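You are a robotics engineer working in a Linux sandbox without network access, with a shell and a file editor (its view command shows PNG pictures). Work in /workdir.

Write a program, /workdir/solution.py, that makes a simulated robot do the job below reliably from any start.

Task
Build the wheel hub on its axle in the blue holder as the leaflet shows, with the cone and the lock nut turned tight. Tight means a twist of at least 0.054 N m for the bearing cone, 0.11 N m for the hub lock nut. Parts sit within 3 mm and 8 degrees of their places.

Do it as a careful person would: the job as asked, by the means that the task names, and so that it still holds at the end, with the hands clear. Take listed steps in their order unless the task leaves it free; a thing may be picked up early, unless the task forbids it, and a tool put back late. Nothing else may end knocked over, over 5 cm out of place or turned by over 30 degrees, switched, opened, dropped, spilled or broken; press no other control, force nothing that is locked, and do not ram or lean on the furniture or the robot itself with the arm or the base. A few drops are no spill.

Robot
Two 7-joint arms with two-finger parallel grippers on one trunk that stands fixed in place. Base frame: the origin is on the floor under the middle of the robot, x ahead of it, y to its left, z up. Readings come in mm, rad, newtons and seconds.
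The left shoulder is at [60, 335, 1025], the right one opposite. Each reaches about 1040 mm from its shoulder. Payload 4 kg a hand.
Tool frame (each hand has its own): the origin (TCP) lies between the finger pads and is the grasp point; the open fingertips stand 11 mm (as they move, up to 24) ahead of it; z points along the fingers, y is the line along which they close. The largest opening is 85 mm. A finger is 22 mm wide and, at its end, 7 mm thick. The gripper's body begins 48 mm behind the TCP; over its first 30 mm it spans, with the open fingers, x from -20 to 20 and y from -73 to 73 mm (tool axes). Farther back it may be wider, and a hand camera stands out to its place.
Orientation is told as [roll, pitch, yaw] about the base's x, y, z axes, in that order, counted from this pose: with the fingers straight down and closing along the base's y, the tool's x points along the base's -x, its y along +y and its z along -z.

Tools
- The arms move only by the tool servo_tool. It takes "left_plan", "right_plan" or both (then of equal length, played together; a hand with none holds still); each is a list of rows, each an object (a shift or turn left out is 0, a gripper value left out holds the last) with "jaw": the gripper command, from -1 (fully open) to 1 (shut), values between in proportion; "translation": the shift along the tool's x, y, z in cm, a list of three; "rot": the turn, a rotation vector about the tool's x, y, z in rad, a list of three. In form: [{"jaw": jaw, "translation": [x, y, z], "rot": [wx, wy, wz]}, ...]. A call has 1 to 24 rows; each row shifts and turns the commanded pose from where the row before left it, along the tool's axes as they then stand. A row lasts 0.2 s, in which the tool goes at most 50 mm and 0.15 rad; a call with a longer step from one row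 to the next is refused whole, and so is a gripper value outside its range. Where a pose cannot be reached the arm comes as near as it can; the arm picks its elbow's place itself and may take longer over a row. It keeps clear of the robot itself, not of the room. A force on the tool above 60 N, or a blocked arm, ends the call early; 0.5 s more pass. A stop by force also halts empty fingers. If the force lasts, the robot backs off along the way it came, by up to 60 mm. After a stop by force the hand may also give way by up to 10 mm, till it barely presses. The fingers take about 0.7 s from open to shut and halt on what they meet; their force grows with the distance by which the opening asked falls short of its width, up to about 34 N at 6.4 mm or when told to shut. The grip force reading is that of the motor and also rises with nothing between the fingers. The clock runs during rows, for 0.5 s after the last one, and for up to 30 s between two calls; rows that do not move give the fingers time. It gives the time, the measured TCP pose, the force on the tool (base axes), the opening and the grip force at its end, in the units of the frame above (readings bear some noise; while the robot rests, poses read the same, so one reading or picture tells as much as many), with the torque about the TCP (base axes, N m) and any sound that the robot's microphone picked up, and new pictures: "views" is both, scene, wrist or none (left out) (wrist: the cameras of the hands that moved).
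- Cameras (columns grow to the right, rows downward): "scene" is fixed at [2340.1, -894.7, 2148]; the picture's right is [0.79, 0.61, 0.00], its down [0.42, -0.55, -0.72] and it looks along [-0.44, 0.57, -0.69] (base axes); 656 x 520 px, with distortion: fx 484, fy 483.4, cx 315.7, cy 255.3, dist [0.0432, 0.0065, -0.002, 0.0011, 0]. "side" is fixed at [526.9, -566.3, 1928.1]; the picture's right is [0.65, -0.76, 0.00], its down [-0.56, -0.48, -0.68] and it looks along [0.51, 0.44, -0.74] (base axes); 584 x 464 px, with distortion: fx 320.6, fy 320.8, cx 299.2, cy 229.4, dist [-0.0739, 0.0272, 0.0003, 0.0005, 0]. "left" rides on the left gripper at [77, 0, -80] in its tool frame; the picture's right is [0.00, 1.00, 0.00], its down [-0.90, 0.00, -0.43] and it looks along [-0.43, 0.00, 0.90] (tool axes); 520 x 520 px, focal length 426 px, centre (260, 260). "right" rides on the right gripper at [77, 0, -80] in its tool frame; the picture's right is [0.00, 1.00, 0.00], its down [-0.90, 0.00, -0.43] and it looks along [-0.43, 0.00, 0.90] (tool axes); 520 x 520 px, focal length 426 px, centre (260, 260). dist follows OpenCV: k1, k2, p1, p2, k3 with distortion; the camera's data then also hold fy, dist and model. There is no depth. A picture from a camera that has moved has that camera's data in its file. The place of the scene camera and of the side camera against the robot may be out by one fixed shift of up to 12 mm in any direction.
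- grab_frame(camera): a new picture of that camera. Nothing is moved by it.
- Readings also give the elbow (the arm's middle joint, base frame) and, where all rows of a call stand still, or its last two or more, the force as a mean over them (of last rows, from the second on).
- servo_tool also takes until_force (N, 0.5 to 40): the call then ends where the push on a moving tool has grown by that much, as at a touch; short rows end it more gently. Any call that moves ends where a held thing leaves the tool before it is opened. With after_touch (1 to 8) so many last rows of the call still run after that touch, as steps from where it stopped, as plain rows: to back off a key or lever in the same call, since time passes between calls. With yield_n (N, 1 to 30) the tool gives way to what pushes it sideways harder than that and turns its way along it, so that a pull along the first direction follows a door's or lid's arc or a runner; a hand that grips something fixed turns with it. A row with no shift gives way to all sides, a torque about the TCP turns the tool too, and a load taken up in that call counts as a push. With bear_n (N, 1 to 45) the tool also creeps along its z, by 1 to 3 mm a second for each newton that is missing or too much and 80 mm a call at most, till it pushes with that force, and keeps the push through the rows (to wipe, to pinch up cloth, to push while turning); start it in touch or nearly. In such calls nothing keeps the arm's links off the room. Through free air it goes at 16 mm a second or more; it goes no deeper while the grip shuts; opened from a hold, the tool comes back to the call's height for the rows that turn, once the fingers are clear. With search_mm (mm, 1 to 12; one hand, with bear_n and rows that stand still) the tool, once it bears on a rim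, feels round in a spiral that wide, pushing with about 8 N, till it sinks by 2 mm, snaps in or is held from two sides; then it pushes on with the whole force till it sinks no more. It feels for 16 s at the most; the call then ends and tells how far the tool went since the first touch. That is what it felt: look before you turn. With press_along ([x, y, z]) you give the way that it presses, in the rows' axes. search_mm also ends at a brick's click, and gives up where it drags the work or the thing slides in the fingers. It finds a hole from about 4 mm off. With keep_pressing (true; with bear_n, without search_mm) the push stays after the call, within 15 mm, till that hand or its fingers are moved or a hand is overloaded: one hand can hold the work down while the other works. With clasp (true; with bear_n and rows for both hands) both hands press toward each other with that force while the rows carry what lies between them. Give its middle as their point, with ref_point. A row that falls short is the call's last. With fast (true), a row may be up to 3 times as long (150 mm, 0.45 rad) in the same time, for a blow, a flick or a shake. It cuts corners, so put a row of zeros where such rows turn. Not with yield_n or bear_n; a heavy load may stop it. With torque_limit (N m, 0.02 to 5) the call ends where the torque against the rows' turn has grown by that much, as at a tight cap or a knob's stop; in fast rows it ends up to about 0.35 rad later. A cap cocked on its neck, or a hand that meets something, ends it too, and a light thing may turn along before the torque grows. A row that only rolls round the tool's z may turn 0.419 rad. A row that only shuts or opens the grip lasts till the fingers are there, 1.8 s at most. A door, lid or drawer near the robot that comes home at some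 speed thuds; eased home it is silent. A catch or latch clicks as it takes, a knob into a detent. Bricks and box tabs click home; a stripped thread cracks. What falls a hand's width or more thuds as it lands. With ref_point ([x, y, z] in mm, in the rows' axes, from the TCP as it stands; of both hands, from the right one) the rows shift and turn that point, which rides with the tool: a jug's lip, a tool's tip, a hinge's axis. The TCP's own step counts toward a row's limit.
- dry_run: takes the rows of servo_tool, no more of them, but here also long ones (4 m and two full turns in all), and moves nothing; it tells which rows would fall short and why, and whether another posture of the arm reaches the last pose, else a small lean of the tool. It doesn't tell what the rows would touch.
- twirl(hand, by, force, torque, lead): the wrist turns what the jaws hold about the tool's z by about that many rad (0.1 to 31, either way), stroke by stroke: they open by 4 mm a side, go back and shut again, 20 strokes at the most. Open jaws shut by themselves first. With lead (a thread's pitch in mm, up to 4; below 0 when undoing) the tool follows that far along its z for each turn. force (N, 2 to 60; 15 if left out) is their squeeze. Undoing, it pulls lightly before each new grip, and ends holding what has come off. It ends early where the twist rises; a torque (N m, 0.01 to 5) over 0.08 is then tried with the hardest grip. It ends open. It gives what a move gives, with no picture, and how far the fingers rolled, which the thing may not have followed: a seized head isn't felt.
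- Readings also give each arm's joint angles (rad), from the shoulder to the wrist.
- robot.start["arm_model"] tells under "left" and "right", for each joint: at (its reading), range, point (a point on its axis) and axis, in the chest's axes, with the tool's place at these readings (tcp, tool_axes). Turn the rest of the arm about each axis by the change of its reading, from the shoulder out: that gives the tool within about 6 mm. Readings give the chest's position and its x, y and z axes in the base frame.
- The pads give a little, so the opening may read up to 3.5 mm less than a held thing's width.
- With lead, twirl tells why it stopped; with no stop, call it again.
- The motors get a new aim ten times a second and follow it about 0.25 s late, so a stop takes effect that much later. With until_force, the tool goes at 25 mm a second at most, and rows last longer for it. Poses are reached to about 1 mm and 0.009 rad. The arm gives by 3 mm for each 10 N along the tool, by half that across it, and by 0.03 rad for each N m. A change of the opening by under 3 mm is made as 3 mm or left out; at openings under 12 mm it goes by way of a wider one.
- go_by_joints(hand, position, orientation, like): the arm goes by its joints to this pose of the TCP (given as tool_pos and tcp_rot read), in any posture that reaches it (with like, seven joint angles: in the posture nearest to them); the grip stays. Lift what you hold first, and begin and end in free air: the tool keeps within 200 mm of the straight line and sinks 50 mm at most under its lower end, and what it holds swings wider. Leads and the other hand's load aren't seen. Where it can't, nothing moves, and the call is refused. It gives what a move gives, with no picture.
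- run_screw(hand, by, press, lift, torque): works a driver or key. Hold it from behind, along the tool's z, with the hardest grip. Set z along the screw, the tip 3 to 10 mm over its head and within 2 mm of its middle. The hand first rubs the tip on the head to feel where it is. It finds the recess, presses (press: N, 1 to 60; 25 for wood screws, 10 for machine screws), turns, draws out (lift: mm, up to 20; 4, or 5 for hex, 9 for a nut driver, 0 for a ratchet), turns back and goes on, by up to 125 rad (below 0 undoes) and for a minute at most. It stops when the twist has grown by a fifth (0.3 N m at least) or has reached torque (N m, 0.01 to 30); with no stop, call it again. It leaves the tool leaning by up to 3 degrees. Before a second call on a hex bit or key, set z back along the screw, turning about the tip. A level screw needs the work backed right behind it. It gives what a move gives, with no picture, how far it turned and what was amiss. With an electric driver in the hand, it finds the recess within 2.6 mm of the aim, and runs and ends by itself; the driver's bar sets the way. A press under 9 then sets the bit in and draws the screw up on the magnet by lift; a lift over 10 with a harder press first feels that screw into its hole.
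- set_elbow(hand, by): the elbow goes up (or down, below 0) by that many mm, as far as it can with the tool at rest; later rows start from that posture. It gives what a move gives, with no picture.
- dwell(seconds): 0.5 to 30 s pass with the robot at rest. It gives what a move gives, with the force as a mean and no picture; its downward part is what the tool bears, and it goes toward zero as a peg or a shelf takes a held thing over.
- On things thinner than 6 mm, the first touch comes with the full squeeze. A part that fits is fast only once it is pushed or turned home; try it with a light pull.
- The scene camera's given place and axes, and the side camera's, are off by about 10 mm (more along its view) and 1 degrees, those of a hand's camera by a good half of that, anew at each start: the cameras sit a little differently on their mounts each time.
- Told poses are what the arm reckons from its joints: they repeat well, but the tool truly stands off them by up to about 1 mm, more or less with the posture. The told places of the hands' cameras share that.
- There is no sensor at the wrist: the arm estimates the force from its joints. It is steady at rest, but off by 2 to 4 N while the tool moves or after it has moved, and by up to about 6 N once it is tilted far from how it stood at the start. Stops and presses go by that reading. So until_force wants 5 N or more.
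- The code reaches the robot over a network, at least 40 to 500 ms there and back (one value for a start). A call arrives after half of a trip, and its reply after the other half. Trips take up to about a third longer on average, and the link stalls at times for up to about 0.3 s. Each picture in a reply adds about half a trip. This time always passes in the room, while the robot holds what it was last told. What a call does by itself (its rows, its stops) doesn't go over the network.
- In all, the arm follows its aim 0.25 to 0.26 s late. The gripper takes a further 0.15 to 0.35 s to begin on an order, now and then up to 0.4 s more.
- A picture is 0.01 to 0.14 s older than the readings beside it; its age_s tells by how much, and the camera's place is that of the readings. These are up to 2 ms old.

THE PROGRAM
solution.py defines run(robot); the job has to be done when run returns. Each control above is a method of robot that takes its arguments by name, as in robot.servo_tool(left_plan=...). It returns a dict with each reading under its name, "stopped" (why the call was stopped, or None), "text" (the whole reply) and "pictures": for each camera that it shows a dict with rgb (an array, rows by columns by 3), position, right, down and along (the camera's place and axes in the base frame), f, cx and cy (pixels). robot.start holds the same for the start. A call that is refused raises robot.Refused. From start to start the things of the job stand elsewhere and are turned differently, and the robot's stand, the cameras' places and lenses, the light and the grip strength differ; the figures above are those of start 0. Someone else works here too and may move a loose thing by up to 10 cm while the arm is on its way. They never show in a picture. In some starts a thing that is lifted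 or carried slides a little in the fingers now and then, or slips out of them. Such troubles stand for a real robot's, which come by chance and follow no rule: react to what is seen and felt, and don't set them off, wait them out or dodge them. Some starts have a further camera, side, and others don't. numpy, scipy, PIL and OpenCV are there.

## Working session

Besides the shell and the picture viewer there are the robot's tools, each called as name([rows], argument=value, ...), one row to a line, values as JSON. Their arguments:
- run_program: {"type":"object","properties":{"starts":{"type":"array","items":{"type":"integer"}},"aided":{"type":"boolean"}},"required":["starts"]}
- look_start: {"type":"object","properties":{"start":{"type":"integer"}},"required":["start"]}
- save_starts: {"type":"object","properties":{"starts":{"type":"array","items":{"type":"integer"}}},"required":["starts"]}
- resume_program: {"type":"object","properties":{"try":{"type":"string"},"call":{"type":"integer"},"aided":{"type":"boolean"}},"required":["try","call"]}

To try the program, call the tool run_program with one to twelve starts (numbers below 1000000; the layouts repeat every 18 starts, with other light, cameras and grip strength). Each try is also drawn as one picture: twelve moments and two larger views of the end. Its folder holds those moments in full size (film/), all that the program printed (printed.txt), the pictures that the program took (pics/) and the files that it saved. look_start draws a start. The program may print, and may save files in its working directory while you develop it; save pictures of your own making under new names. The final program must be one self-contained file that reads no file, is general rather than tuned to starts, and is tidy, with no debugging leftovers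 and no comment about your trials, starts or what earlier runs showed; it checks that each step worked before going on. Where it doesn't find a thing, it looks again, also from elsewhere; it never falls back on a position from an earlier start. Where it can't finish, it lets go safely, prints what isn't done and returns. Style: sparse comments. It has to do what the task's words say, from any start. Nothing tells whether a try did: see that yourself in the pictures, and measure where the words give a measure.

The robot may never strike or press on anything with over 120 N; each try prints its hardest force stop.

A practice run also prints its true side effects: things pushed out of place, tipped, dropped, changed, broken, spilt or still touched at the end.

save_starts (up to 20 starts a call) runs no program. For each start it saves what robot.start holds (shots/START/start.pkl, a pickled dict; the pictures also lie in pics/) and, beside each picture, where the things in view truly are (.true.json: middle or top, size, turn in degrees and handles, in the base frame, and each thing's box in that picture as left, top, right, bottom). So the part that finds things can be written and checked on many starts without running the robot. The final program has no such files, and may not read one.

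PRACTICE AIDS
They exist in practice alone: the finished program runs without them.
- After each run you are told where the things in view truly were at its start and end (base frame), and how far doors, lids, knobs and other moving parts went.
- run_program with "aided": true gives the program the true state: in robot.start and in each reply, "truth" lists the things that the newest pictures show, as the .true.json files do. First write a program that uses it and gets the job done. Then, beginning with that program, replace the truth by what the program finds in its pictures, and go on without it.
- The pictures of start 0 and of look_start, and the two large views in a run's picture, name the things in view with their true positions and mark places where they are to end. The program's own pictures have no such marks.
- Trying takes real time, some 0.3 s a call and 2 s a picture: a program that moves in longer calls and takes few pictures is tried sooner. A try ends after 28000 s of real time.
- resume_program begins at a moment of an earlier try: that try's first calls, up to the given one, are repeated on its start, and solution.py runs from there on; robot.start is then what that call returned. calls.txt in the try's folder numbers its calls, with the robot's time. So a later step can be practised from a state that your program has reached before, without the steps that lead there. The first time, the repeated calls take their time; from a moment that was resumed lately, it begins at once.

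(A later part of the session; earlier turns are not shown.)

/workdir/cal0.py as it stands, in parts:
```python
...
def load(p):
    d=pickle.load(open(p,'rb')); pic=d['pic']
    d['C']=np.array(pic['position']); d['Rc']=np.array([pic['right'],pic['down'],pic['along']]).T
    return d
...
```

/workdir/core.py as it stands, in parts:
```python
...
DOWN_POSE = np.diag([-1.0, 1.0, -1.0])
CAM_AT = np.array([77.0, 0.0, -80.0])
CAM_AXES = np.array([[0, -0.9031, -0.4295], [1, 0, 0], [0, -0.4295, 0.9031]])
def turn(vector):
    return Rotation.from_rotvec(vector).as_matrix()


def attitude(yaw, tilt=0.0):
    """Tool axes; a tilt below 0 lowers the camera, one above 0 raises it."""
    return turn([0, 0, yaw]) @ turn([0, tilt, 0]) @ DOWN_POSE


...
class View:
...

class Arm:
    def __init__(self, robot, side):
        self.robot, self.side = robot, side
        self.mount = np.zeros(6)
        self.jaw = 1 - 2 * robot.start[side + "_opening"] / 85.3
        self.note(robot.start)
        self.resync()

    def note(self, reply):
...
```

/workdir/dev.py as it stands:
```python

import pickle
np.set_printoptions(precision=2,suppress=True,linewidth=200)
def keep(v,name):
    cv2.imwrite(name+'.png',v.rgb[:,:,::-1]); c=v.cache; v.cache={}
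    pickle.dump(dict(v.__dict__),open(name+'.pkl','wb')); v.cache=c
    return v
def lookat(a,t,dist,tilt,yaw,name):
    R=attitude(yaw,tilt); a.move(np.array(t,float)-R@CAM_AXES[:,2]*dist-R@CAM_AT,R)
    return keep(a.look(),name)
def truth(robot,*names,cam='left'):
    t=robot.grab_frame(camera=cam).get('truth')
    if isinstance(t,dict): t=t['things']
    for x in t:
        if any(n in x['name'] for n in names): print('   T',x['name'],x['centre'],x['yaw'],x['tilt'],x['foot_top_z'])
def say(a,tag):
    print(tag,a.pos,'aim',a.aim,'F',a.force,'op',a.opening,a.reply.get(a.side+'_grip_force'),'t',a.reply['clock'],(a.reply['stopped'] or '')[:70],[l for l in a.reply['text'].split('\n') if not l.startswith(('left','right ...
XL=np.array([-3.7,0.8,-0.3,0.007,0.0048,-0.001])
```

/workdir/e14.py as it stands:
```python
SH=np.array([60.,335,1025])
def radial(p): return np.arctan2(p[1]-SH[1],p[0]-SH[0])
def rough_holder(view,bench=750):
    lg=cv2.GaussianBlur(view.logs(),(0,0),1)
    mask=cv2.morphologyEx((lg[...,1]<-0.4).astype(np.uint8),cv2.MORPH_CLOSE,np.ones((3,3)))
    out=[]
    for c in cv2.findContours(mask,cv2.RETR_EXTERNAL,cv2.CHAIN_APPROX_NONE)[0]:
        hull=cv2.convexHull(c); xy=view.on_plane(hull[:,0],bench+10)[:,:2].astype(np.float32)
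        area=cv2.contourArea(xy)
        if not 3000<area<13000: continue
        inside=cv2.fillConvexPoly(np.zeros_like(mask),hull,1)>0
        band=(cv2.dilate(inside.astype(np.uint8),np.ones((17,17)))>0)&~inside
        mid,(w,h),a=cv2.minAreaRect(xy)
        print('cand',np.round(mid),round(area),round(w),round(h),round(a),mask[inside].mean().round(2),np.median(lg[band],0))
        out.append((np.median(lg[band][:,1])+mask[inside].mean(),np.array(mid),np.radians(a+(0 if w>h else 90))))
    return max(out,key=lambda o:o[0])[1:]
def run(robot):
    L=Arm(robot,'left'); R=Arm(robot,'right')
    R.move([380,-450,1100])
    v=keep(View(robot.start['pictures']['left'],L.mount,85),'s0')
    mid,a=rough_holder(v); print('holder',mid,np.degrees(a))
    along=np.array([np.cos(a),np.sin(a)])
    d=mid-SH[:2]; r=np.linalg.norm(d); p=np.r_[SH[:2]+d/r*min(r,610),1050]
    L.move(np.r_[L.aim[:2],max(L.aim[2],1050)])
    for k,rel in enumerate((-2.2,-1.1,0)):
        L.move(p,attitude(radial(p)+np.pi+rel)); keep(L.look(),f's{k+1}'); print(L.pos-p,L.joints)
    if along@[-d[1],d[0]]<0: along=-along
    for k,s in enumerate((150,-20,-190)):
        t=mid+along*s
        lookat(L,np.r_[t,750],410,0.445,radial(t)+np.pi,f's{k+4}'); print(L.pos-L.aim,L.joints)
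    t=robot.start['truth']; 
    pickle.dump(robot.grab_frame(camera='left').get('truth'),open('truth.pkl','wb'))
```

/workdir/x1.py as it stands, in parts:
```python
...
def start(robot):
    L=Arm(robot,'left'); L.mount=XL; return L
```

run_program(starts=[0,1,2,3,4,5,6,7,8], aided=true)

```text
start 0: the program ran to its end; ended at 24 s after 21 calls; force stops 0; side effects: none; picture: runs/019_start0/film.png
truly, at the start (base frame, mm): hub axle middle [568.0, 239.0, 833.0], turned -70.0 degrees; dust ring middle [590.0, -45.0, 770.0], turned -99.0 degrees; ball cage middle [639.0, -52.0, 771.0], turned -99.0 degrees; hub shell middle [781.0, 88.0, 783.0], turned 153.0 degrees; ball cage middle [632.0, -102.0, 771.0], turned -99.0 degrees; dust ring middle [582.0, -94.0, 770.0], turned -99.0 degrees; brass spacer middle [575.0, -144.0, 770.0], turned -99.0 degrees; bearing cone middle [711.0, -57.0, 771.0], turned -50.0 degrees; hub lock nut middle [624.0, -151.0, 772.0], turned -99.0 degrees; axle block middle [568.0, 239.0, 764.0], turned -70.0 degrees; hub parts board middle [632.0, -102.0, 762.0], turned -99.0 degrees
truly, at the end (base frame, mm): hub axle middle [568.0, 239.0, 833.0], turned -70.0 degrees; dust ring middle [590.0, -45.0, 770.0], turned -99.0 degrees; ball cage middle [639.0, -52.0, 771.0], turned -99.0 degrees; hub shell middle [781.0, 88.0, 783.0], turned 153.0 degrees; ball cage middle [632.0, -102.0, 771.0], turned -99.0 degrees; dust ring middle [582.0, -94.0, 770.0], turned -99.0 degrees; brass spacer middle [575.0, -144.0, 770.0], turned -99.0 degrees; bearing cone middle [711.0, -57.0, 771.0], turned -50.0 degrees; hub lock nut middle [624.0, -151.0, 772.0], turned -99.0 degrees; hub parts board middle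 [632.0, -102.0, 762.0], turned -99.0 degrees; hand brush middle [750.0, -350.0, 789.0], turned 5.0 degrees; axle block middle [568.0, 239.0, 764.0], turned -70.0 degrees
cand [663.  86.] 7633 84 104 0 0.85 [5.01 0.4  0.01]
holder [662.84  85.56] 90.10972964763641
[ 0.15  0.12 -0.6 ] [ 0.29  0.8  -0.27  0.67  0.19  1.69  2.13]
[ 0.05 -0.08 -0.4 ] [ 0.35  0.79 -0.09  0.67  0.06  1.69  1.09]
[-0.25 -0.28 -0.1 ] [ 0.42  0.78  0.11  0.68 -0.07  1.69  0.04]
[0.08 0.56 0.14] [ 0.28  0.34  0.19  1.52 -0.11  0.85  0.11]
[-0.06 -0.45 -0.26] [ 0.46  0.45  0.09  1.34 -0.07  0.91  0.06]
[ 0.1  -0.27  0.34] [ 0.63  0.67  0.03  0.96 -0.03  1.07  0.02]

start 1: the program ran to its end; ended at 26 s after 21 calls; force stops 0; side effects: none; picture: runs/019_start1/film.png
truly, at the start (base frame, mm): hub axle middle [299.0, 519.0, 833.0], turned -38.0 degrees; dust ring middle [589.0, 417.0, 770.0], turned -59.0 degrees; ball cage middle [632.0, 442.0, 771.0], turned -59.0 degrees; hub shell middle [490.0, 611.0, 783.0], turned -67.0 degrees; ball cage middle [658.0, 400.0, 771.0], turned -59.0 degrees; dust ring middle [615.0, 374.0, 770.0], turned -59.0 degrees; brass spacer middle [641.0, 331.0, 770.0], turned -59.0 degrees; bearing cone middle [369.0, 566.0, 761.0], turned -23.0 degrees; hub lock nut middle [684.0, 357.0, 772.0], turned -59.0 degrees; axle block middle [299.0, 519.0, 764.0], turned -38.0 degrees; hub parts board middle [658.0, 400.0, 762.0], turned -59.0 degrees
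truly, at the end (base frame, mm): hub axle middle [299.0, 519.0, 833.0], turned -38.0 degrees; dust ring middle [589.0, 417.0, 770.0], turned -59.0 degrees; ball cage middle [632.0, 442.0, 771.0], turned -59.0 degrees; hub shell middle [490.0, 611.0, 783.0], turned -67.0 degrees; ball cage middle [658.0, 400.0, 771.0], turned -59.0 degrees; dust ring middle [615.0, 374.0, 770.0], turned -59.0 degrees; bearing cone middle [369.0, 566.0, 761.0], turned -23.0 degrees; axle block middle [299.0, 519.0, 764.0], turned -38.0 degrees; hub parts board middle [658.0, 400.0, 762.0], turned -59.0 degrees
cand [449. 487.] 7385 68 109 45 0.9 [4.89 0.28 0.04]
holder [449.22 487.41] 135.2895050048828
[-0.22 -0.21 -0.5 ] [ 0.41  1.    2.02  1.55 -0.96  1.96 -3.06]
[-1.12 -0.11 -0.2 ] [ 0.37  1.08  2.11  1.56 -1.02  2.05 -3.06]
[-2.02  0.89 -1.3 ] [ 0.37  1.08  2.11  1.56 -1.02  2.05 -3.06]
[0.  0.1 0. ] [ 0.37  1.08  2.11  1.56 -1.02  2.05 -3.06]
[-0.1  0.4  0.3] [ 0.37  1.08  2.11  1.57 -1.02  2.05 -3.06]
[ 0.   0.  -0.1] [ 0.37  1.08  2.12  1.57 -1.02  2.05 -3.06]

start 2: the program ran to its end; ended at 22 s after 21 calls; force stops 0; side effects: none; picture: runs/019_start2/film.png
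truly, at the start (base frame, mm): hub axle middle [598.0, 262.0, 833.0], turned -124.0 degrees; dust ring middle [633.0, -34.0, 770.0], turned -88.0 degrees; ball cage middle [683.0, -33.0, 771.0], turned -88.0 degrees; hub shell middle [769.0, 193.0, 783.0], turned 165.0 degrees; ball cage middle [684.0, -83.0, 771.0], turned -88.0 degrees; dust ring middle [634.0, -84.0, 770.0], turned -88.0 degrees; brass spacer middle [636.0, -134.0, 770.0], turned -88.0 degrees; bearing cone middle [681.0, 254.0, 761.0], turned 157.0 degrees; hub lock nut middle [686.0, -133.0, 772.0], turned -88.0 degrees; axle block middle [598.0, 262.0, 764.0], turned -124.0 degrees; hand brush middle [750.0, -300.0, 789.0], turned 5.0 degrees; hub parts board middle [684.0, -83.0, 762.0], turned -88.0 degrees
truly, at the end (base frame, mm): hub axle middle [598.0, 262.0, 833.0], turned -124.0 degrees; dust ring middle [633.0, -34.0, 770.0], turned -88.0 degrees; ball cage middle [683.0, -33.0, 771.0], turned -88.0 degrees; hub shell middle [769.0, 193.0, 783.0], turned 165.0 degrees; ball cage middle [684.0, -83.0, 771.0], turned -88.0 degrees; dust ring middle [634.0, -84.0, 770.0], turned -88.0 degrees; brass spacer middle [636.0, -134.0, 770.0], turned -88.0 degrees; bearing cone middle [681.0, 254.0, 761.0], turned 157.0 degrees; hub lock nut middle [686.0, -133.0, 772.0], turned -88.0 degrees; hub parts board middle [684.0, -83.0, 762.0], turned -88.0 degrees; hand brush middle [750.0, -300.0, 789.0], turned 5.0 degrees; axle block middle [598.0, 262.0, 764.0], turned -124.0 degrees
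cand [668. 129.] 7790 83 106 1 0.84 [5.08 0.45 0.03]
holder [667.87 129.3 ] 90.80042564868927
[ 0.09 -0.27 -0.4 ] [ 0.19  0.82 -0.43  0.66  0.31  1.71  2.08]
[-0.31 -0.37 -0.2 ] [ 0.24  0.8  -0.24  0.66  0.17  1.7   1.04]
[-0.11 -0.07 -0.4 ] [ 0.3   0.79 -0.04  0.67  0.03  1.69  0.  ]
[ 0.18 -0.44 -0.46] [ 0.08  0.33  0.    1.52 -0.01  0.84  0.02]
[ 0.04 -0.26 -0.26] [ 0.29  0.43 -0.08  1.38  0.05  0.89 -0.03]
[-1.03 -0.63 -0.36] [ 0.5   0.62 -0.13  1.06  0.1   1.02 -0.05]

start 3: the program ran to its end; ended at 20 s after 21 calls; force stops 0; side effects: none; picture: runs/019_start3/film.png
truly, at the start (base frame, mm): hub axle middle [586.0, 219.0, 833.0], turned -96.0 degrees; dust ring middle [618.0, -77.0, 770.0], turned -102.0 degrees; ball cage middle [667.0, -88.0, 771.0], turned -102.0 degrees; hub shell middle [563.0, 127.0, 783.0], turned 154.0 degrees; ball cage middle [656.0, -137.0, 771.0], turned -102.0 degrees; dust ring middle [607.0, -126.0, 770.0], turned -102.0 degrees; brass spacer middle [597.0, -175.0, 770.0], turned -102.0 degrees; bearing cone middle [560.0, 26.0, 761.0], turned 83.0 degrees; hub lock nut middle [646.0, -186.0, 772.0], turned -102.0 degrees; axle block middle [586.0, 219.0, 764.0], turned -96.0 degrees; hub parts board middle [656.0, -137.0, 762.0], turned -102.0 degrees; leaflet middle [688.0, 522.0, 883.0], turned -77.0 degrees; hand brush middle [750.0, -350.0, 789.0], turned 5.0 degrees
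truly, at the end (base frame, mm): hub axle middle [586.0, 219.0, 833.0], turned -96.0 degrees; dust ring middle [618.0, -77.0, 770.0], turned -102.0 degrees; ball cage middle [667.0, -88.0, 771.0], turned -102.0 degrees; hub shell middle [563.0, 127.0, 783.0], turned 154.0 degrees; ball cage middle [656.0, -137.0, 771.0], turned -102.0 degrees; dust ring middle [607.0, -126.0, 770.0], turned -102.0 degrees; brass spacer middle [597.0, -175.0, 770.0], turned -102.0 degrees; bearing cone middle [560.0, 26.0, 761.0], turned 83.0 degrees; hub lock nut middle [646.0, -186.0, 772.0], turned -102.0 degrees; hub parts board middle [656.0, -137.0, 762.0], turned -102.0 degrees; hand brush middle [750.0, -350.0, 789.0], turned 5.0 degrees; axle block middle [586.0, 219.0, 764.0], turned -96.0 degrees
cand [670.  83.] 8028 108 83 90 0.86 [4.92 0.37 0.04]
holder [670.26  83.4 ] 89.98352813720703
[ 0.25  0.3  -0.3 ] [ 0.26  0.81 -0.41  0.67  0.29  1.7   2.09]
[0.05 0.   0.3 ] [ 0.32  0.79 -0.21  0.67  0.15  1.69  1.04]
[ 0.65  0.1  -0.2 ] [ 0.37  0.78 -0.02  0.67  0.01  1.69  0.01]
[0.12 0.47 0.24] [ 0.17  0.36  0.02  1.49 -0.02  0.86  0.03]
[ 0.38 -0.04 -0.36] [ 0.37  0.47 -0.06  1.31  0.03  0.92 -0.01]
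[-0.14 -0.12 -0.26] [ 0.58  0.69 -0.1   0.93  0.08  1.07 -0.04]

start 4: the program ran to its end; ended at 33 s after 21 calls; force stops 0; side effects: none; picture: runs/019_start4/film.png
truly, at the start (base frame, mm): hub axle middle [646.0, 279.0, 833.0], turned -125.0 degrees; dust ring middle [589.0, -28.0, 770.0], turned -78.0 degrees; ball cage middle [638.0, -18.0, 771.0], turned -78.0 degrees; hub shell middle [560.0, 166.0, 783.0], turned -10.0 degrees; ball cage middle [648.0, -67.0, 771.0], turned -78.0 degrees; dust ring middle [599.0, -77.0, 770.0], turned -78.0 degrees; brass spacer middle [610.0, -126.0, 770.0], turned -78.0 degrees; bearing cone middle [591.0, 82.0, 761.0], turned -148.0 degrees; hub lock nut middle [658.0, -116.0, 772.0], turned -78.0 degrees; axle block middle [646.0, 279.0, 764.0], turned -125.0 degrees; hub parts board middle [648.0, -67.0, 762.0], turned -78.0 degrees
truly, at the end (base frame, mm): hub axle middle [646.0, 279.0, 833.0], turned -125.0 degrees; dust ring middle [589.0, -28.0, 770.0], turned -78.0 degrees; ball cage middle [638.0, -18.0, 771.0], turned -78.0 degrees; hub shell middle [560.0, 166.0, 783.0], turned -10.0 degrees; ball cage middle [648.0, -67.0, 771.0], turned -78.0 degrees; dust ring middle [599.0, -77.0, 770.0], turned -78.0 degrees; brass spacer middle [610.0, -126.0, 770.0], turned -78.0 degrees; bearing cone middle [591.0, 82.0, 761.0], turned -148.0 degrees; hub lock nut middle [658.0, -116.0, 772.0], turned -78.0 degrees; hub parts board middle [648.0, -67.0, 762.0], turned -78.0 degrees; hand brush middle [750.0, -300.0, 789.0], turned 5.0 degrees; axle block middle [646.0, 279.0, 764.0], turned -125.0 degrees
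cand [675. 134.] 8472 107 90 90 0.85 [4.93 0.37 0.04]
holder [674.75 133.53] 89.94622802734375
[0.24 0.17 0.  ] [ 0.16  0.82 -0.47  0.67  0.34  1.71  2.07]
[-0.26 -0.03 -0.1 ] [ 0.22  0.8  -0.27  0.67  0.19  1.69  1.03]
[0.34 0.27 0.  ] [ 0.28  0.79 -0.07  0.67  0.05  1.69 -0.01]
[-0.01  0.21  0.04] [ 0.04  0.35 -0.03  1.49  0.01  0.85  0.01]
[0.38 0.03 0.34] [ 0.26  0.44 -0.12  1.36  0.07  0.9  -0.04]
[-0.62  0.39 -0.36] [ 0.48  0.63 -0.16  1.06  0.12  1.02 -0.06]

start 5: the program ran to its end; ended at 32 s after 21 calls; force stops 0; side effects: none; picture: runs/019_start5/film.png
truly, at the start (base frame, mm): hub axle middle [700.0, 214.0, 833.0], turned -112.0 degrees; dust ring middle [676.0, -70.0, 770.0], turned -70.0 degrees; ball cage middle [723.0, -53.0, 771.0], turned -70.0 degrees; hub shell middle [566.0, 130.0, 783.0], turned 164.0 degrees; ball cage middle [740.0, -100.0, 771.0], turned -70.0 degrees; dust ring middle [692.0, -117.0, 770.0], turned -70.0 degrees; brass spacer middle [709.0, -164.0, 770.0], turned -70.0 degrees; bearing cone middle [698.0, 79.0, 771.0], turned 30.0 degrees; hub lock nut middle [756.0, -148.0, 772.0], turned -70.0 degrees
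truly, at the end (base frame, mm): hub axle middle [700.0, 214.0, 833.0], turned -112.0 degrees; dust ring middle [676.0, -70.0, 770.0], turned -70.0 degrees; ball cage middle [723.0, -53.0, 771.0], turned -70.0 degrees; hub shell middle [566.0, 130.0, 783.0], turned 164.0 degrees; ball cage middle [740.0, -100.0, 771.0], turned -70.0 degrees; dust ring middle [692.0, -117.0, 770.0], turned -70.0 degrees; brass spacer middle [709.0, -164.0, 770.0], turned -70.0 degrees; bearing cone middle [698.0, 79.0, 771.0], turned 30.0 degrees; hub lock nut middle [756.0, -148.0, 772.0], turned -70.0 degrees; hub parts board middle [740.0, -100.0, 762.0], turned -70.0 degrees; hand brush middle [750.0, -350.0, 789.0], turned 5.0 degrees; axle block middle [700.0, 214.0, 764.0], turned -112.0 degrees
cand [667.  84.] 7680 104 86 90 0.83 [5.05 0.4  0.02]
holder [666.53  84.42] 89.90690612792969
[-0.08  0.22  0.3 ] [ 0.28  0.8  -0.32  0.67  0.23  1.69  2.11]
[ 0.62 -0.08  0.8 ] [ 0.34  0.79 -0.13  0.67  0.09  1.69  1.07]
[0.32 0.02 0.4 ] [ 0.41  0.78  0.07  0.68 -0.04  1.68  0.03]
[-0.25  0.17  0.34] [ 0.23  0.34  0.11  1.51 -0.07  0.84  0.07]
[ 0.33 -0.49  0.14] [ 0.44  0.46  0.05  1.33 -0.04  0.91  0.03]
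[0.5  0.1  0.54] [ 0.62  0.68 -0.01  0.95  0.    1.07  0.01]

start 6: the program ran to its end; ended at 27 s after 21 calls; force stops 0; side effects: none; picture: runs/019_start6/film.png
truly, at the start (base frame, mm): hub axle middle [572.0, 273.0, 833.0], turned -75.0 degrees; dust ring middle [660.0, -66.0, 770.0], turned -112.0 degrees; ball cage middle [706.0, -84.0, 771.0], turned -112.0 degrees; hub shell middle [724.0, 241.0, 783.0], turned -16.0 degrees; ball cage middle [688.0, -131.0, 771.0], turned -112.0 degrees; dust ring middle [642.0, -112.0, 770.0], turned -112.0 degrees; brass spacer middle [623.0, -159.0, 770.0], turned -112.0 degrees; bearing cone middle [573.0, 146.0, 761.0], turned -121.0 degrees; hub lock nut middle [670.0, -177.0, 772.0], turned -112.0 degrees; axle block middle [572.0, 273.0, 764.0], turned -75.0 degrees; hub parts board middle [688.0, -131.0, 762.0], turned -112.0 degrees
truly, at the end (base frame, mm): hub axle middle [572.0, 273.0, 833.0], turned -75.0 degrees; dust ring middle [660.0, -66.0, 770.0], turned -112.0 degrees; ball cage middle [706.0, -84.0, 771.0], turned -112.0 degrees; hub shell middle [724.0, 241.0, 783.0], turned -16.0 degrees; ball cage middle [688.0, -131.0, 771.0], turned -112.0 degrees; dust ring middle [642.0, -112.0, 770.0], turned -112.0 degrees; brass spacer middle [623.0, -159.0, 770.0], turned -112.0 degrees; bearing cone middle [573.0, 146.0, 761.0], turned -121.0 degrees; hub lock nut middle [670.0, -177.0, 772.0], turned -112.0 degrees; hub parts board middle [688.0, -131.0, 762.0], turned -112.0 degrees; hand brush middle [750.0, -350.0, 789.0], turned 5.0 degrees
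cand [672.  79.] 8326 87 107 0 0.87 [4.93 0.3  0.02]
holder [672.02  79.42] 90.03450721502304
[-0.19 -0.14 -0.2 ] [ 0.3   0.8  -0.27  0.67  0.19  1.69  2.12]
[-0.09  0.26 -0.3 ] [ 0.36  0.79 -0.08  0.67  0.06  1.69  1.09]
[ 0.71  0.26 -0.2 ] [ 0.42  0.78  0.11  0.67 -0.08  1.69  0.04]
[-0.45  0.15  0.04] [ 0.29  0.36  0.19  1.49 -0.11  0.86  0.1 ]
[ 0.44 -0.09 -0.06] [ 0.47  0.47  0.1   1.31 -0.07  0.92  0.06]
[-0.13  0.09 -0.36] [ 0.64  0.7   0.04  0.91 -0.04  1.09  0.03]

start 7: the program ran to its end; ended at 31 s after 21 calls; force stops 0; side effects: none; picture: runs/019_start7/film.png
truly, at the start (base frame, mm): hub axle middle [367.0, 426.0, 833.0], turned -33.0 degrees; dust ring middle [532.0, 274.0, 770.0], turned -45.0 degrees; ball cage middle [568.0, 309.0, 771.0], turned -45.0 degrees; hub shell middle [522.0, 578.0, 783.0], turned 141.0 degrees; dust ring middle [567.0, 238.0, 770.0], turned -45.0 degrees; bearing cone middle [639.0, 490.0, 761.0], turned -99.0 degrees; axle block middle [367.0, 426.0, 764.0], turned -33.0 degrees; leaflet middle [298.0, 761.0, 883.0], turned -46.0 degrees; hub parts board middle [603.0, 273.0, 762.0], turned -45.0 degrees
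truly, at the end (base frame, mm): hub axle middle [367.0, 426.0, 833.0], turned -33.0 degrees; dust ring middle [532.0, 274.0, 770.0], turned -45.0 degrees; ball cage middle [568.0, 309.0, 771.0], turned -45.0 degrees; hub shell middle [522.0, 578.0, 783.0], turned 141.0 degrees; bearing cone middle [639.0, 490.0, 761.0], turned -99.0 degrees; axle block middle [367.0, 426.0, 764.0], turned -33.0 degrees; hub parts board middle [603.0, 273.0, 762.0], turned -45.0 degrees; leaflet middle [298.0, 761.0, 883.0], turned -46.0 degrees
cand [477. 453.] 6741 66 106 44 0.81 [4.93 0.49 0.01]
holder [476.83 452.85] 133.97446823120117
[-0.13  0.25 -0.2 ] [ 0.46  1.06  2.06  1.51 -1.03  2.02 -3.05]
[-0.23  0.25 -0.2 ] [ 0.45  1.08  2.09  1.51 -1.05  2.05 -3.06]
[-1.63  0.55 -1.2 ] [ 0.45  1.08  2.09  1.51 -1.05  2.05 -3.06]
[-0.1 -0.1  0. ] [ 0.45  1.08  2.09  1.51 -1.05  2.05 -3.06]
[ 0.  -0.1  0.1] [ 0.45  1.08  2.09  1.51 -1.05  2.05 -3.06]
[0.1 0.  0. ] [ 0.45  1.08  2.08  1.52 -1.05  2.05 -3.06]

start 8: the program ran to its end; ended at 28 s after 21 calls; force stops 0; side effects: none; picture: runs/019_start8/film.png
truly, at the start (base frame, mm): hub axle middle [604.0, 246.0, 833.0], turned -67.0 degrees; dust ring middle [670.0, -48.0, 770.0], turned -121.0 degrees; ball cage middle [712.0, -74.0, 771.0], turned -121.0 degrees; hub shell middle [777.0, 120.0, 783.0], turned -164.0 degrees; ball cage middle [686.0, -116.0, 771.0], turned -121.0 degrees; dust ring middle [644.0, -90.0, 770.0], turned -121.0 degrees; brass spacer middle [618.0, -133.0, 770.0], turned -121.0 degrees; bearing cone middle [696.0, -193.0, 771.0], turned -153.0 degrees; hub lock nut middle [660.0, -159.0, 772.0], turned -121.0 degrees; axle block middle [604.0, 246.0, 764.0], turned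 -67.0 degrees; hub parts board middle [686.0, -116.0, 762.0], turned -121.0 degrees; hand brush middle [750.0, -350.0, 789.0], turned 5.0 degrees
truly, at the end (base frame, mm): hub axle middle [604.0, 246.0, 833.0], turned -67.0 degrees; dust ring middle [670.0, -48.0, 770.0], turned -121.0 degrees; ball cage middle [712.0, -74.0, 771.0], turned -121.0 degrees; hub shell middle [777.0, 120.0, 783.0], turned -164.0 degrees; ball cage middle [686.0, -116.0, 771.0], turned -121.0 degrees; dust ring middle [644.0, -90.0, 770.0], turned -121.0 degrees; brass spacer middle [618.0, -133.0, 770.0], turned -121.0 degrees; bearing cone middle [696.0, -193.0, 771.0], turned -153.0 degrees; hub lock nut middle [660.0, -159.0, 772.0], turned -121.0 degrees; hub parts board middle [686.0, -116.0, 762.0], turned -121.0 degrees; hand brush middle [750.0, -350.0, 789.0], turned 5.0 degrees; axle block middle [604.0, 246.0, 764.0], turned -67.0 degrees
cand [664.  81.] 7860 82 107 0 0.86 [4.65 0.34 0.01]
holder [663.62  81.07] 90.17431335151196
[-0.57  0.04 -0.2 ] [ 0.19  0.85 -0.67  0.67  0.48  1.73  2.  ]
[ 0.23 -0.26 -0.2 ] [ 0.25  0.82 -0.46  0.65  0.34  1.72  0.97]
[-0.37 -0.36 -0.5 ] [ 0.3   0.79 -0.26  0.67  0.18  1.69 -0.07]
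[ 0.13  0.   -0.76] [-0.07  0.36 -0.31  1.51  0.16  0.85 -0.12]
[ 0.25 -0.34  0.24] [ 0.19  0.49 -0.36  1.32  0.24  0.93 -0.15]
[-0.29  0.41 -0.26] [ 0.46  0.71 -0.37  0.94  0.3   1.09 -0.15]
```

```bash
cd /workdir && python3 -c "
import pickle,numpy as np
np.set_printoptions(precision=2,suppress=True,linewidth=200)
for s in range(18):
    d=pickle.load(open(f'shots/{s}/start.pkl','rb'))
    print(s,d['left_tool_pos'],d['left_tcp_rot'],np.array(d['left_joint angles']),d['left_elbow'],'| R',d['right_tool_pos'],np.array(d['right_joint angles']),d['chest position'],list(d['pictures']))
d=pickle.load(open(f'shots/0/start.pkl','rb'))
import json;print(json.dumps(d['arm_model']['left'],indent=0).replace('\n',' '))
print(d.keys())
"; cat runs/019_start1/calls.txt | cut -c1-250
```

```text
0 [417.1, 193.6, 1073.8] [0.0, 0.0, 0.002] [ 0.02  0.2  -0.43  1.56  0.08  1.4   2.69] [142.1, 334.9, 1437.9] | R [431.7, -158.2, 1105.9] [-0.    0.28 -0.59  1.39  0.15  1.52  2.56] [-0.0, 0.2, 1024.9] ['scene', 'right', 'left', 'side']
1 [423.7, 505.9, 1115.7] [0.0, 0.0, 0.0] [-0.03  0.23  0.56  1.41 -0.12  1.54 -2.56] [157.1, 339.0, 1434.1] | R [376.7, 8.2, 1106.9] [ 0.84  0.36  0.04  1.22 -0.02  1.56  2.33] [-0.0, 0.2, 1024.6] ['scene', 'right', 'left', 'side']
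2 [499.8, 213.3, 1014.4] [0.0, 0.0, 0.002] [-0.16  0.45 -0.63  1.48  0.27  1.3   2.64] [237.1, 365.1, 1405.1] | R [479.9, -255.0, 1068.4] [-0.59  0.61 -1.36  1.43  0.59  1.57  2.41] [-0.2, 0.0, 1024.7] ['scene', 'right', 'left', 'side']
3 [500.2, 211.9, 1029.3] [0.0, 0.0, 0.0] [-0.12  0.43 -0.59  1.44  0.24  1.34  2.67] [230.1, 357.9, 1408.9] | R [468.1, -276.4, 1078.9] [-0.68  0.6  -1.44  1.45  0.6   1.6   2.43] [0.1, -0.1, 1024.8] ['scene', 'right', 'left', 'side']
4 [435.2, 147.6, 1054.8] [0.0, 0.002, 0.0] [-0.06  0.35 -0.72  1.5   0.23  1.38  2.47] [198.0, 344.9, 1421.9] | R [426.5, -172.0, 1111.9] [-0.17  0.29 -0.79  1.4   0.2   1.54  2.53] [-0.0, -0.0, 1024.8] ['scene', 'right', 'left', 'side']
5 [418.2, 190.7, 1108.4] [0.0, 0.0, 0.0] [-0.01  0.2  -0.48  1.46  0.09  1.51  2.68] [141.0, 336.9, 1438.0] | R [421.0, -186.0, 1073.0] [-0.27  0.29 -0.85  1.54  0.22  1.41  2.54] [-0.1, -0.1, 1024.9] ['scene', 'right', 'left', 'side']
6 [445.5, 114.0, 1068.3] [0.0, 0.0, 0.0] [ 0.21  0.35 -0.44  1.39  0.15  1.43  2.5 ] [200.0, 306.0, 1421.1] | R [413.1, -202.9, 1079.4] [-0.55  0.38 -1.26  1.55  0.36  1.47  2.41] [-0.1, -0.1, 1024.8] ['scene', 'right', 'left', 'side']
7 [334.0, 500.3, 1063.8] [0.0, 0.0, -0.002] [-0.36  0.03  0.21  1.77 -0.01  1.34 -2.57] [73.0, 341.0, 1445.1] | R [376.3, 2.6, 1019.9] [ 0.81  0.38 -0.    1.47  0.    1.29  2.33] [-0.0, -0.1, 1024.8] ['scene', 'right', 'left', 'side']
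8 [514.0, 176.5, 1012.2] [0.0, 0.002, 0.0] [-0.19  0.58 -0.89  1.39  0.45  1.38  2.44] [282.1, 381.0, 1379.0] | R [470.4, -273.2, 1008.3] [-0.59  0.51 -1.12  1.62  0.47  1.31  2.54] [0.0, -0.0, 1024.9] ['scene', 'right', 'left', 'side']
9 [425.4, 174.3, 1069.3] [0.0, 0.0, 0.0] [ 0.05  0.24 -0.45  1.53  0.11  1.39  2.63] [158.1, 331.0, 1433.9] | R [422.4, -182.1, 1065.5] [-0.34  0.34 -0.99  1.55  0.28  1.41  2.46] [-0.0, -0.3, 1024.9] ['scene', 'right', 'left', 'side']
10 [488.3, 239.6, 1064.4] [0.0, 0.0, 0.0] [-0.15  0.35 -0.52  1.42  0.18  1.42  2.77] [201.1, 357.9, 1420.0] | R [403.7, -220.0, 1114.7] [-0.65  0.33 -1.32  1.49  0.32  1.56  2.48] [-0.1, 0.0, 1024.9] ['scene', 'right', 'left', 'side']
11 [424.1, 176.0, 1105.6] [0.0, 0.0, -0.004] [-0.    0.23 -0.52  1.43  0.12  1.5   2.63] [154.1, 336.0, 1435.0] | R [494.5, -227.8, 1031.9] [-0.44  0.58 -1.14  1.46  0.53  1.44  2.44] [0.1, -0.0, 1024.9] ['scene', 'right', 'left', 'side']
12 [499.0, 213.9, 1021.3] [0.0, 0.0, 0.0] [-0.15  0.44 -0.62  1.46  0.26  1.32  2.65] [233.2, 362.9, 1406.9] | R [505.3, -199.7, 1018.0] [-0.28  0.56 -0.95  1.43  0.45  1.38  2.46] [-0.2, 0.3, 1025.0] ['scene', 'right', 'left', 'side']
13 [318.3, 486.7, 1057.6] [0.0, 0.0, 0.0] [-0.56 -0.01 -0.01  1.83  0.    1.32 -2.59] [55.0, 333.0, 1446.0] | R [376.0, 9.8, 1088.7] [ 0.83  0.36  0.02  1.27 -0.01  1.51  2.33] [0.2, -0.0, 1024.7] ['scene', 'right', 'left', 'side']
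14 [378.1, 527.9, 1063.6] [0.002, -0.002, -0.004] [-0.06  0.17  0.61  1.64 -0.1   1.36 -2.46] [134.0, 341.0, 1439.1] | R [369.3, 71.0, 1020.2] [ 0.93  0.49  0.02  1.29 -0.01  1.36  2.24] [-0.0, 0.2, 1024.9] ['scene', 'right', 'left', 'side']
15 [405.0, 479.4, 1116.5] [-0.002, -0.002, 0.005] [-0.19  0.14  0.26  1.48 -0.04  1.52 -2.69] [118.9, 346.9, 1440.9] | R [376.3, 2.9, 1078.1] [ 0.83  0.35  0.03  1.32 -0.01  1.47  2.34] [-0.1, 0.0, 1024.7] ['scene', 'right', 'left', 'side']
16 [435.4, 147.6, 1061.6] [0.0, 0.0, 0.0] [-0.15  0.38 -0.87  1.48  0.29  1.42  2.41] [209.0, 360.0, 1416.8] | R [495.1, -223.7, 1066.8] [-0.37  0.5  -1.    1.36  0.42  1.5   2.53] [-0.0, -0.0, 1024.9] ['scene', 'right', 'left', 'side']
17 [425.6, 175.4, 1080.5] [-0.002, -0.002, 0.0] [-0.09  0.26 -0.64  1.5   0.15  1.43  2.59] [164.1, 346.0, 1431.9] | R [485.2, -246.2, 1044.2] [-0.48  0.51 -1.1   1.47  0.46  1.43  2.52] [-0.0, -0.1, 1024.8] ['scene', 'right', 'left', 'side']
{ "at": [ 0.01763, 0.20124, -0.42586, 1.56259, 0.08343, 1.39661, 2.68955 ], "range": [ [ -3.05433, 3.05433 ], [ -2.19911, 2.19911 ], [ -3.05433, 3.05433 ], [ 0.03491, 2.53073 ], [ -3.05433, 3.05433 ], [ -2.04204, 2.04204 ], [ -3.05433, 3.05433 ] ], "point": [ [ 60.0, 330.0, -128.4 ], [ 60.1, 335.4, 0.0 ], [ 102.2, 341.0, 206.1 ], [ 141.6, 334.5, 412.8 ], [ 323.7, 239.4, 377.1 ], [ 417.5, 193.8, 358.7 ], [ 417.3, 193.6, 191.2 ] ], "axis": [ [ 0.0, 0.0, -1.0 ], [ 0.0176, 0.9998, 0.0 ], [ 0.1998, -0.0035, 0.9798 ], [ 0.4207, 0.9034, -0.0825 ], [ 0.8865, -0.4288, -0.1739 ], [ 0.4353, 0.9003, -0.0005 ], [ -0.0008, -0.0002, -1.0 ] ], "slides": [ false, false, false, false, false, false, false ], "tcp": [ 417.2, 193.6, 49.2 ], "tool_axes": [ [ -1.0, -0.0017, 0.0008 ], [ -0.0017, 1.0, -0.0002 ], [ -0.0008, -0.0002, -1.0 ] ] }
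dict_keys(['stopped', 'text', 'clock', 'left_tool_pos', 'left_tcp_rot', 'left_ft_force', 'left_ft_torque', 'left_opening', 'left_grip_force', 'left_joint angles', 'left_elbow', 'right_tool_pos', 'right_tcp_rot', 'right_ft_force', 'right_ft_torque', 'right_opening', 'right_grip_force', 'right_joint angles', 'right_elbow', 'chest position', 'chest axes', 'pictures', 'arm_model'])
1 6.3 s servo_tool
2 7.4 s servo_tool
3 10.6 s servo_tool
4 11.8 s servo_tool
5 12.1 s grab_frame
6 13.3 s servo_tool
7 14.5 s servo_tool
8 14.8 s grab_frame
9 16.0 s servo_tool
10 17.2 s servo_tool
11 17.5 s grab_frame
12 18.6 s servo_tool
13 19.9 s servo_tool
14 20.2 s grab_frame
15 21.3 s servo_tool
16 22.5 s servo_tool
17 22.9 s grab_frame
18 24.0 s servo_tool
19 25.2 s servo_tool
20 25.5 s grab_frame
21 26.0 s grab_frame
```

```bash
cd /workdir && python3 - <<'E'
s=open('core.py').read()
i=s.index('class Arm:')
s=s[:i]+'''def radial(point):
    return np.arctan2(point[1] - SHOULDER[1], point[0] - SHOULDER[0])


def wrap(angle, period=2 * np.pi):
    return (angle + period / 2) % period - period / 2


class Arm:
    """One arm. Its yaw is kept unwrapped, so that the last joint stays within its range."""

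    def __init__(self, robot, side):
        self.robot, self.side = robot, side
        self.mount = np.zeros(6)
        self.jaw = float(np.clip(1 - 2 * robot.start[side + "_opening"] / 85.0, -1, 1))
        self.note(robot.start)
        self.resync()

    def note(self, reply):
        self.reply = reply
        self.pos = np.array(reply[self.side + "_tool_pos"], float)
        self.axes = Rotation.from_euler("xyz", reply[self.side + "_tcp_rot"]).as_matrix() @ DOWN_POSE
        self.opening = reply[self.side + "_opening"]
        self.force = np.array(reply[self.side + "_ft_force"], float)
        self.joints = np.array(reply[self.side + "_joint angles"], float)
        return reply

    def resync(self):
        self.aim, self.aim_axes = self.pos.copy(), self.axes.copy()
        _, self.tilt, yaw = Rotation.from_matrix(self.axes @ DOWN_POSE).as_euler("xyz")
        about = radial(self.pos) + np.pi - self.joints[6]
        self.yaw = about + wrap(yaw - about)

    def rows(self, pos, yaw, tilt, step):
        askew = Rotation.from_matrix(attitude(self.yaw, self.tilt).T @ self.aim_axes).as_rotvec()
        angle = np.hypot(yaw - self.yaw, tilt - self.tilt) + np.linalg.norm(askew)
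        n = int(max(1, np.ceil(np.linalg.norm(pos - self.aim) / step), np.ceil(angle / 0.14)))
        axes = [attitude(self.yaw + (yaw - self.yaw) * t, self.tilt + (tilt - self.tilt) * t) @ turn(askew * (1 - t))
                for t in np.linspace(0, 1, n + 1)]
        return [{"jaw": self.jaw, "rot": Rotation.from_matrix(a.T @ b).as_rotvec().tolist(),
                 "translation": (a.T @ (pos - self.aim) / n / 10).tolist()} for a, b in zip(axes, axes[1:])]

    def play(self, rows, **options):
        for i in range(0, len(rows), 24):
            self.note(self.robot.servo_tool(**{self.side + "_plan": rows[i:i + 24]}, **options))
            if self.reply["stopped"]:
                break
        return self.reply["stopped"]

    def move(self, pos, yaw=None, tilt=None, step=40.0, rest=0, **options):
        pos = np.array(pos, float)
        yaw = self.yaw if yaw is None else yaw
        tilt = self.tilt if tilt is None else tilt
        stopped = self.play(self.rows(pos, yaw, tilt, step) + [{"jaw": self.jaw}] * rest, **options)
        self.aim, self.aim_axes, self.yaw, self.tilt = pos, attitude(yaw, tilt), yaw, tilt
        if stopped or np.linalg.norm(self.pos - pos) > 4:
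            self.resync()
        return stopped

    def grip(self, opening):
        self.jaw = float(np.clip(1 - 2 * opening / 85.0, -1, 1))
        self.play([{"jaw": self.jaw}] * 3)
        return self.opening

    def look(self):
        self.play([{"jaw": self.jaw}] * 2)
        picture = self.robot.grab_frame(camera=self.side)["pictures"][self.side]
        return View(picture, self.mount, self.opening)
'''
s=s.replace('CAM_AT =','SHOULDER = np.array([60.0, 335.0, 1025.0])\nCAM_AT =',1)
open('core.py','w').write(s)
d=open('dev.py').read()
d=d.replace("a.move(np.array(t,float)-R@CAM_AXES[:,2]*dist-R@CAM_AT,R)","a.move(np.array(t,float)-R@CAM_AXES[:,2]*dist-R@CAM_AT,yaw,tilt)")
open('dev.py','w').write(d)
e=open('e14.py').read()
e=e.replace("def radial(p): return np.arctan2(p[1]-SH[1],p[0]-SH[0])\n","")
e=e.replace("""    for k,rel in enumerate((-2.2,-1.1,0)):
        L.move(p,attitude(radial(p)+np.pi+rel));""","""    for k,rel in enumerate(np.array([2.2,1.1,0])*-np.sign(L.joints[6])):
        L.move(p,radial(p)+np.pi+rel,0);""")
e=e.replace("        print('cand'","        0 and print('cand'").replace("print(L.pos-p,L.joints)","print(L.pos-p,L.joints[6])").replace("print(L.pos-L.aim,L.joints)","print(L.joints[6])")
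e+='''
    B=np.r_[mid,794]
    for k,rel in enumerate((-0.7,0.7)):
        lookat(L,B,230,0.25,radial(B)+np.pi+rel,f'h{k}')
'''
open('e14.py','w').write(e)
E
tail -22 e14.py; cat core.py dev.py e14.py > solution.py
```

```text
        out.append((np.median(lg[band][:,1])+mask[inside].mean(),np.array(mid),np.radians(a+(0 if w>h else 90))))
    return max(out,key=lambda o:o[0])[1:]
def run(robot):
    L=Arm(robot,'left'); R=Arm(robot,'right')
    R.move([380,-450,1100])
    v=keep(View(robot.start['pictures']['left'],L.mount,85),'s0')
    mid,a=rough_holder(v); print('holder',mid,np.degrees(a))
    along=np.array([np.cos(a),np.sin(a)])
    d=mid-SH[:2]; r=np.linalg.norm(d); p=np.r_[SH[:2]+d/r*min(r,610),1050]
    L.move(np.r_[L.aim[:2],max(L.aim[2],1050)])
    for k,rel in enumerate(np.array([2.2,1.1,0])*-np.sign(L.joints[6])):
        L.move(p,radial(p)+np.pi+rel,0); keep(L.look(),f's{k+1}'); print(L.pos-p,L.joints[6])
    if along@[-d[1],d[0]]<0: along=-along
    for k,s in enumerate((150,-20,-190)):
        t=mid+along*s
        lookat(L,np.r_[t,750],410,0.445,radial(t)+np.pi,f's{k+4}'); print(L.joints[6])
    t=robot.start['truth']; 
    pickle.dump(robot.grab_frame(camera='left').get('truth'),open('truth.pkl','wb'))

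    B=np.r_[mid,794]
    for k,rel in enumerate((-0.7,0.7)):
        lookat(L,B,230,0.25,radial(B)+np.pi+rel,f'h{k}')
```

```bash
cd /workdir && sed -i 's/lookat(L,B,230/lookat(L,B,255/' e14.py && cat core.py dev.py e14.py > solution.py && echo ok
```

```text
ok
```

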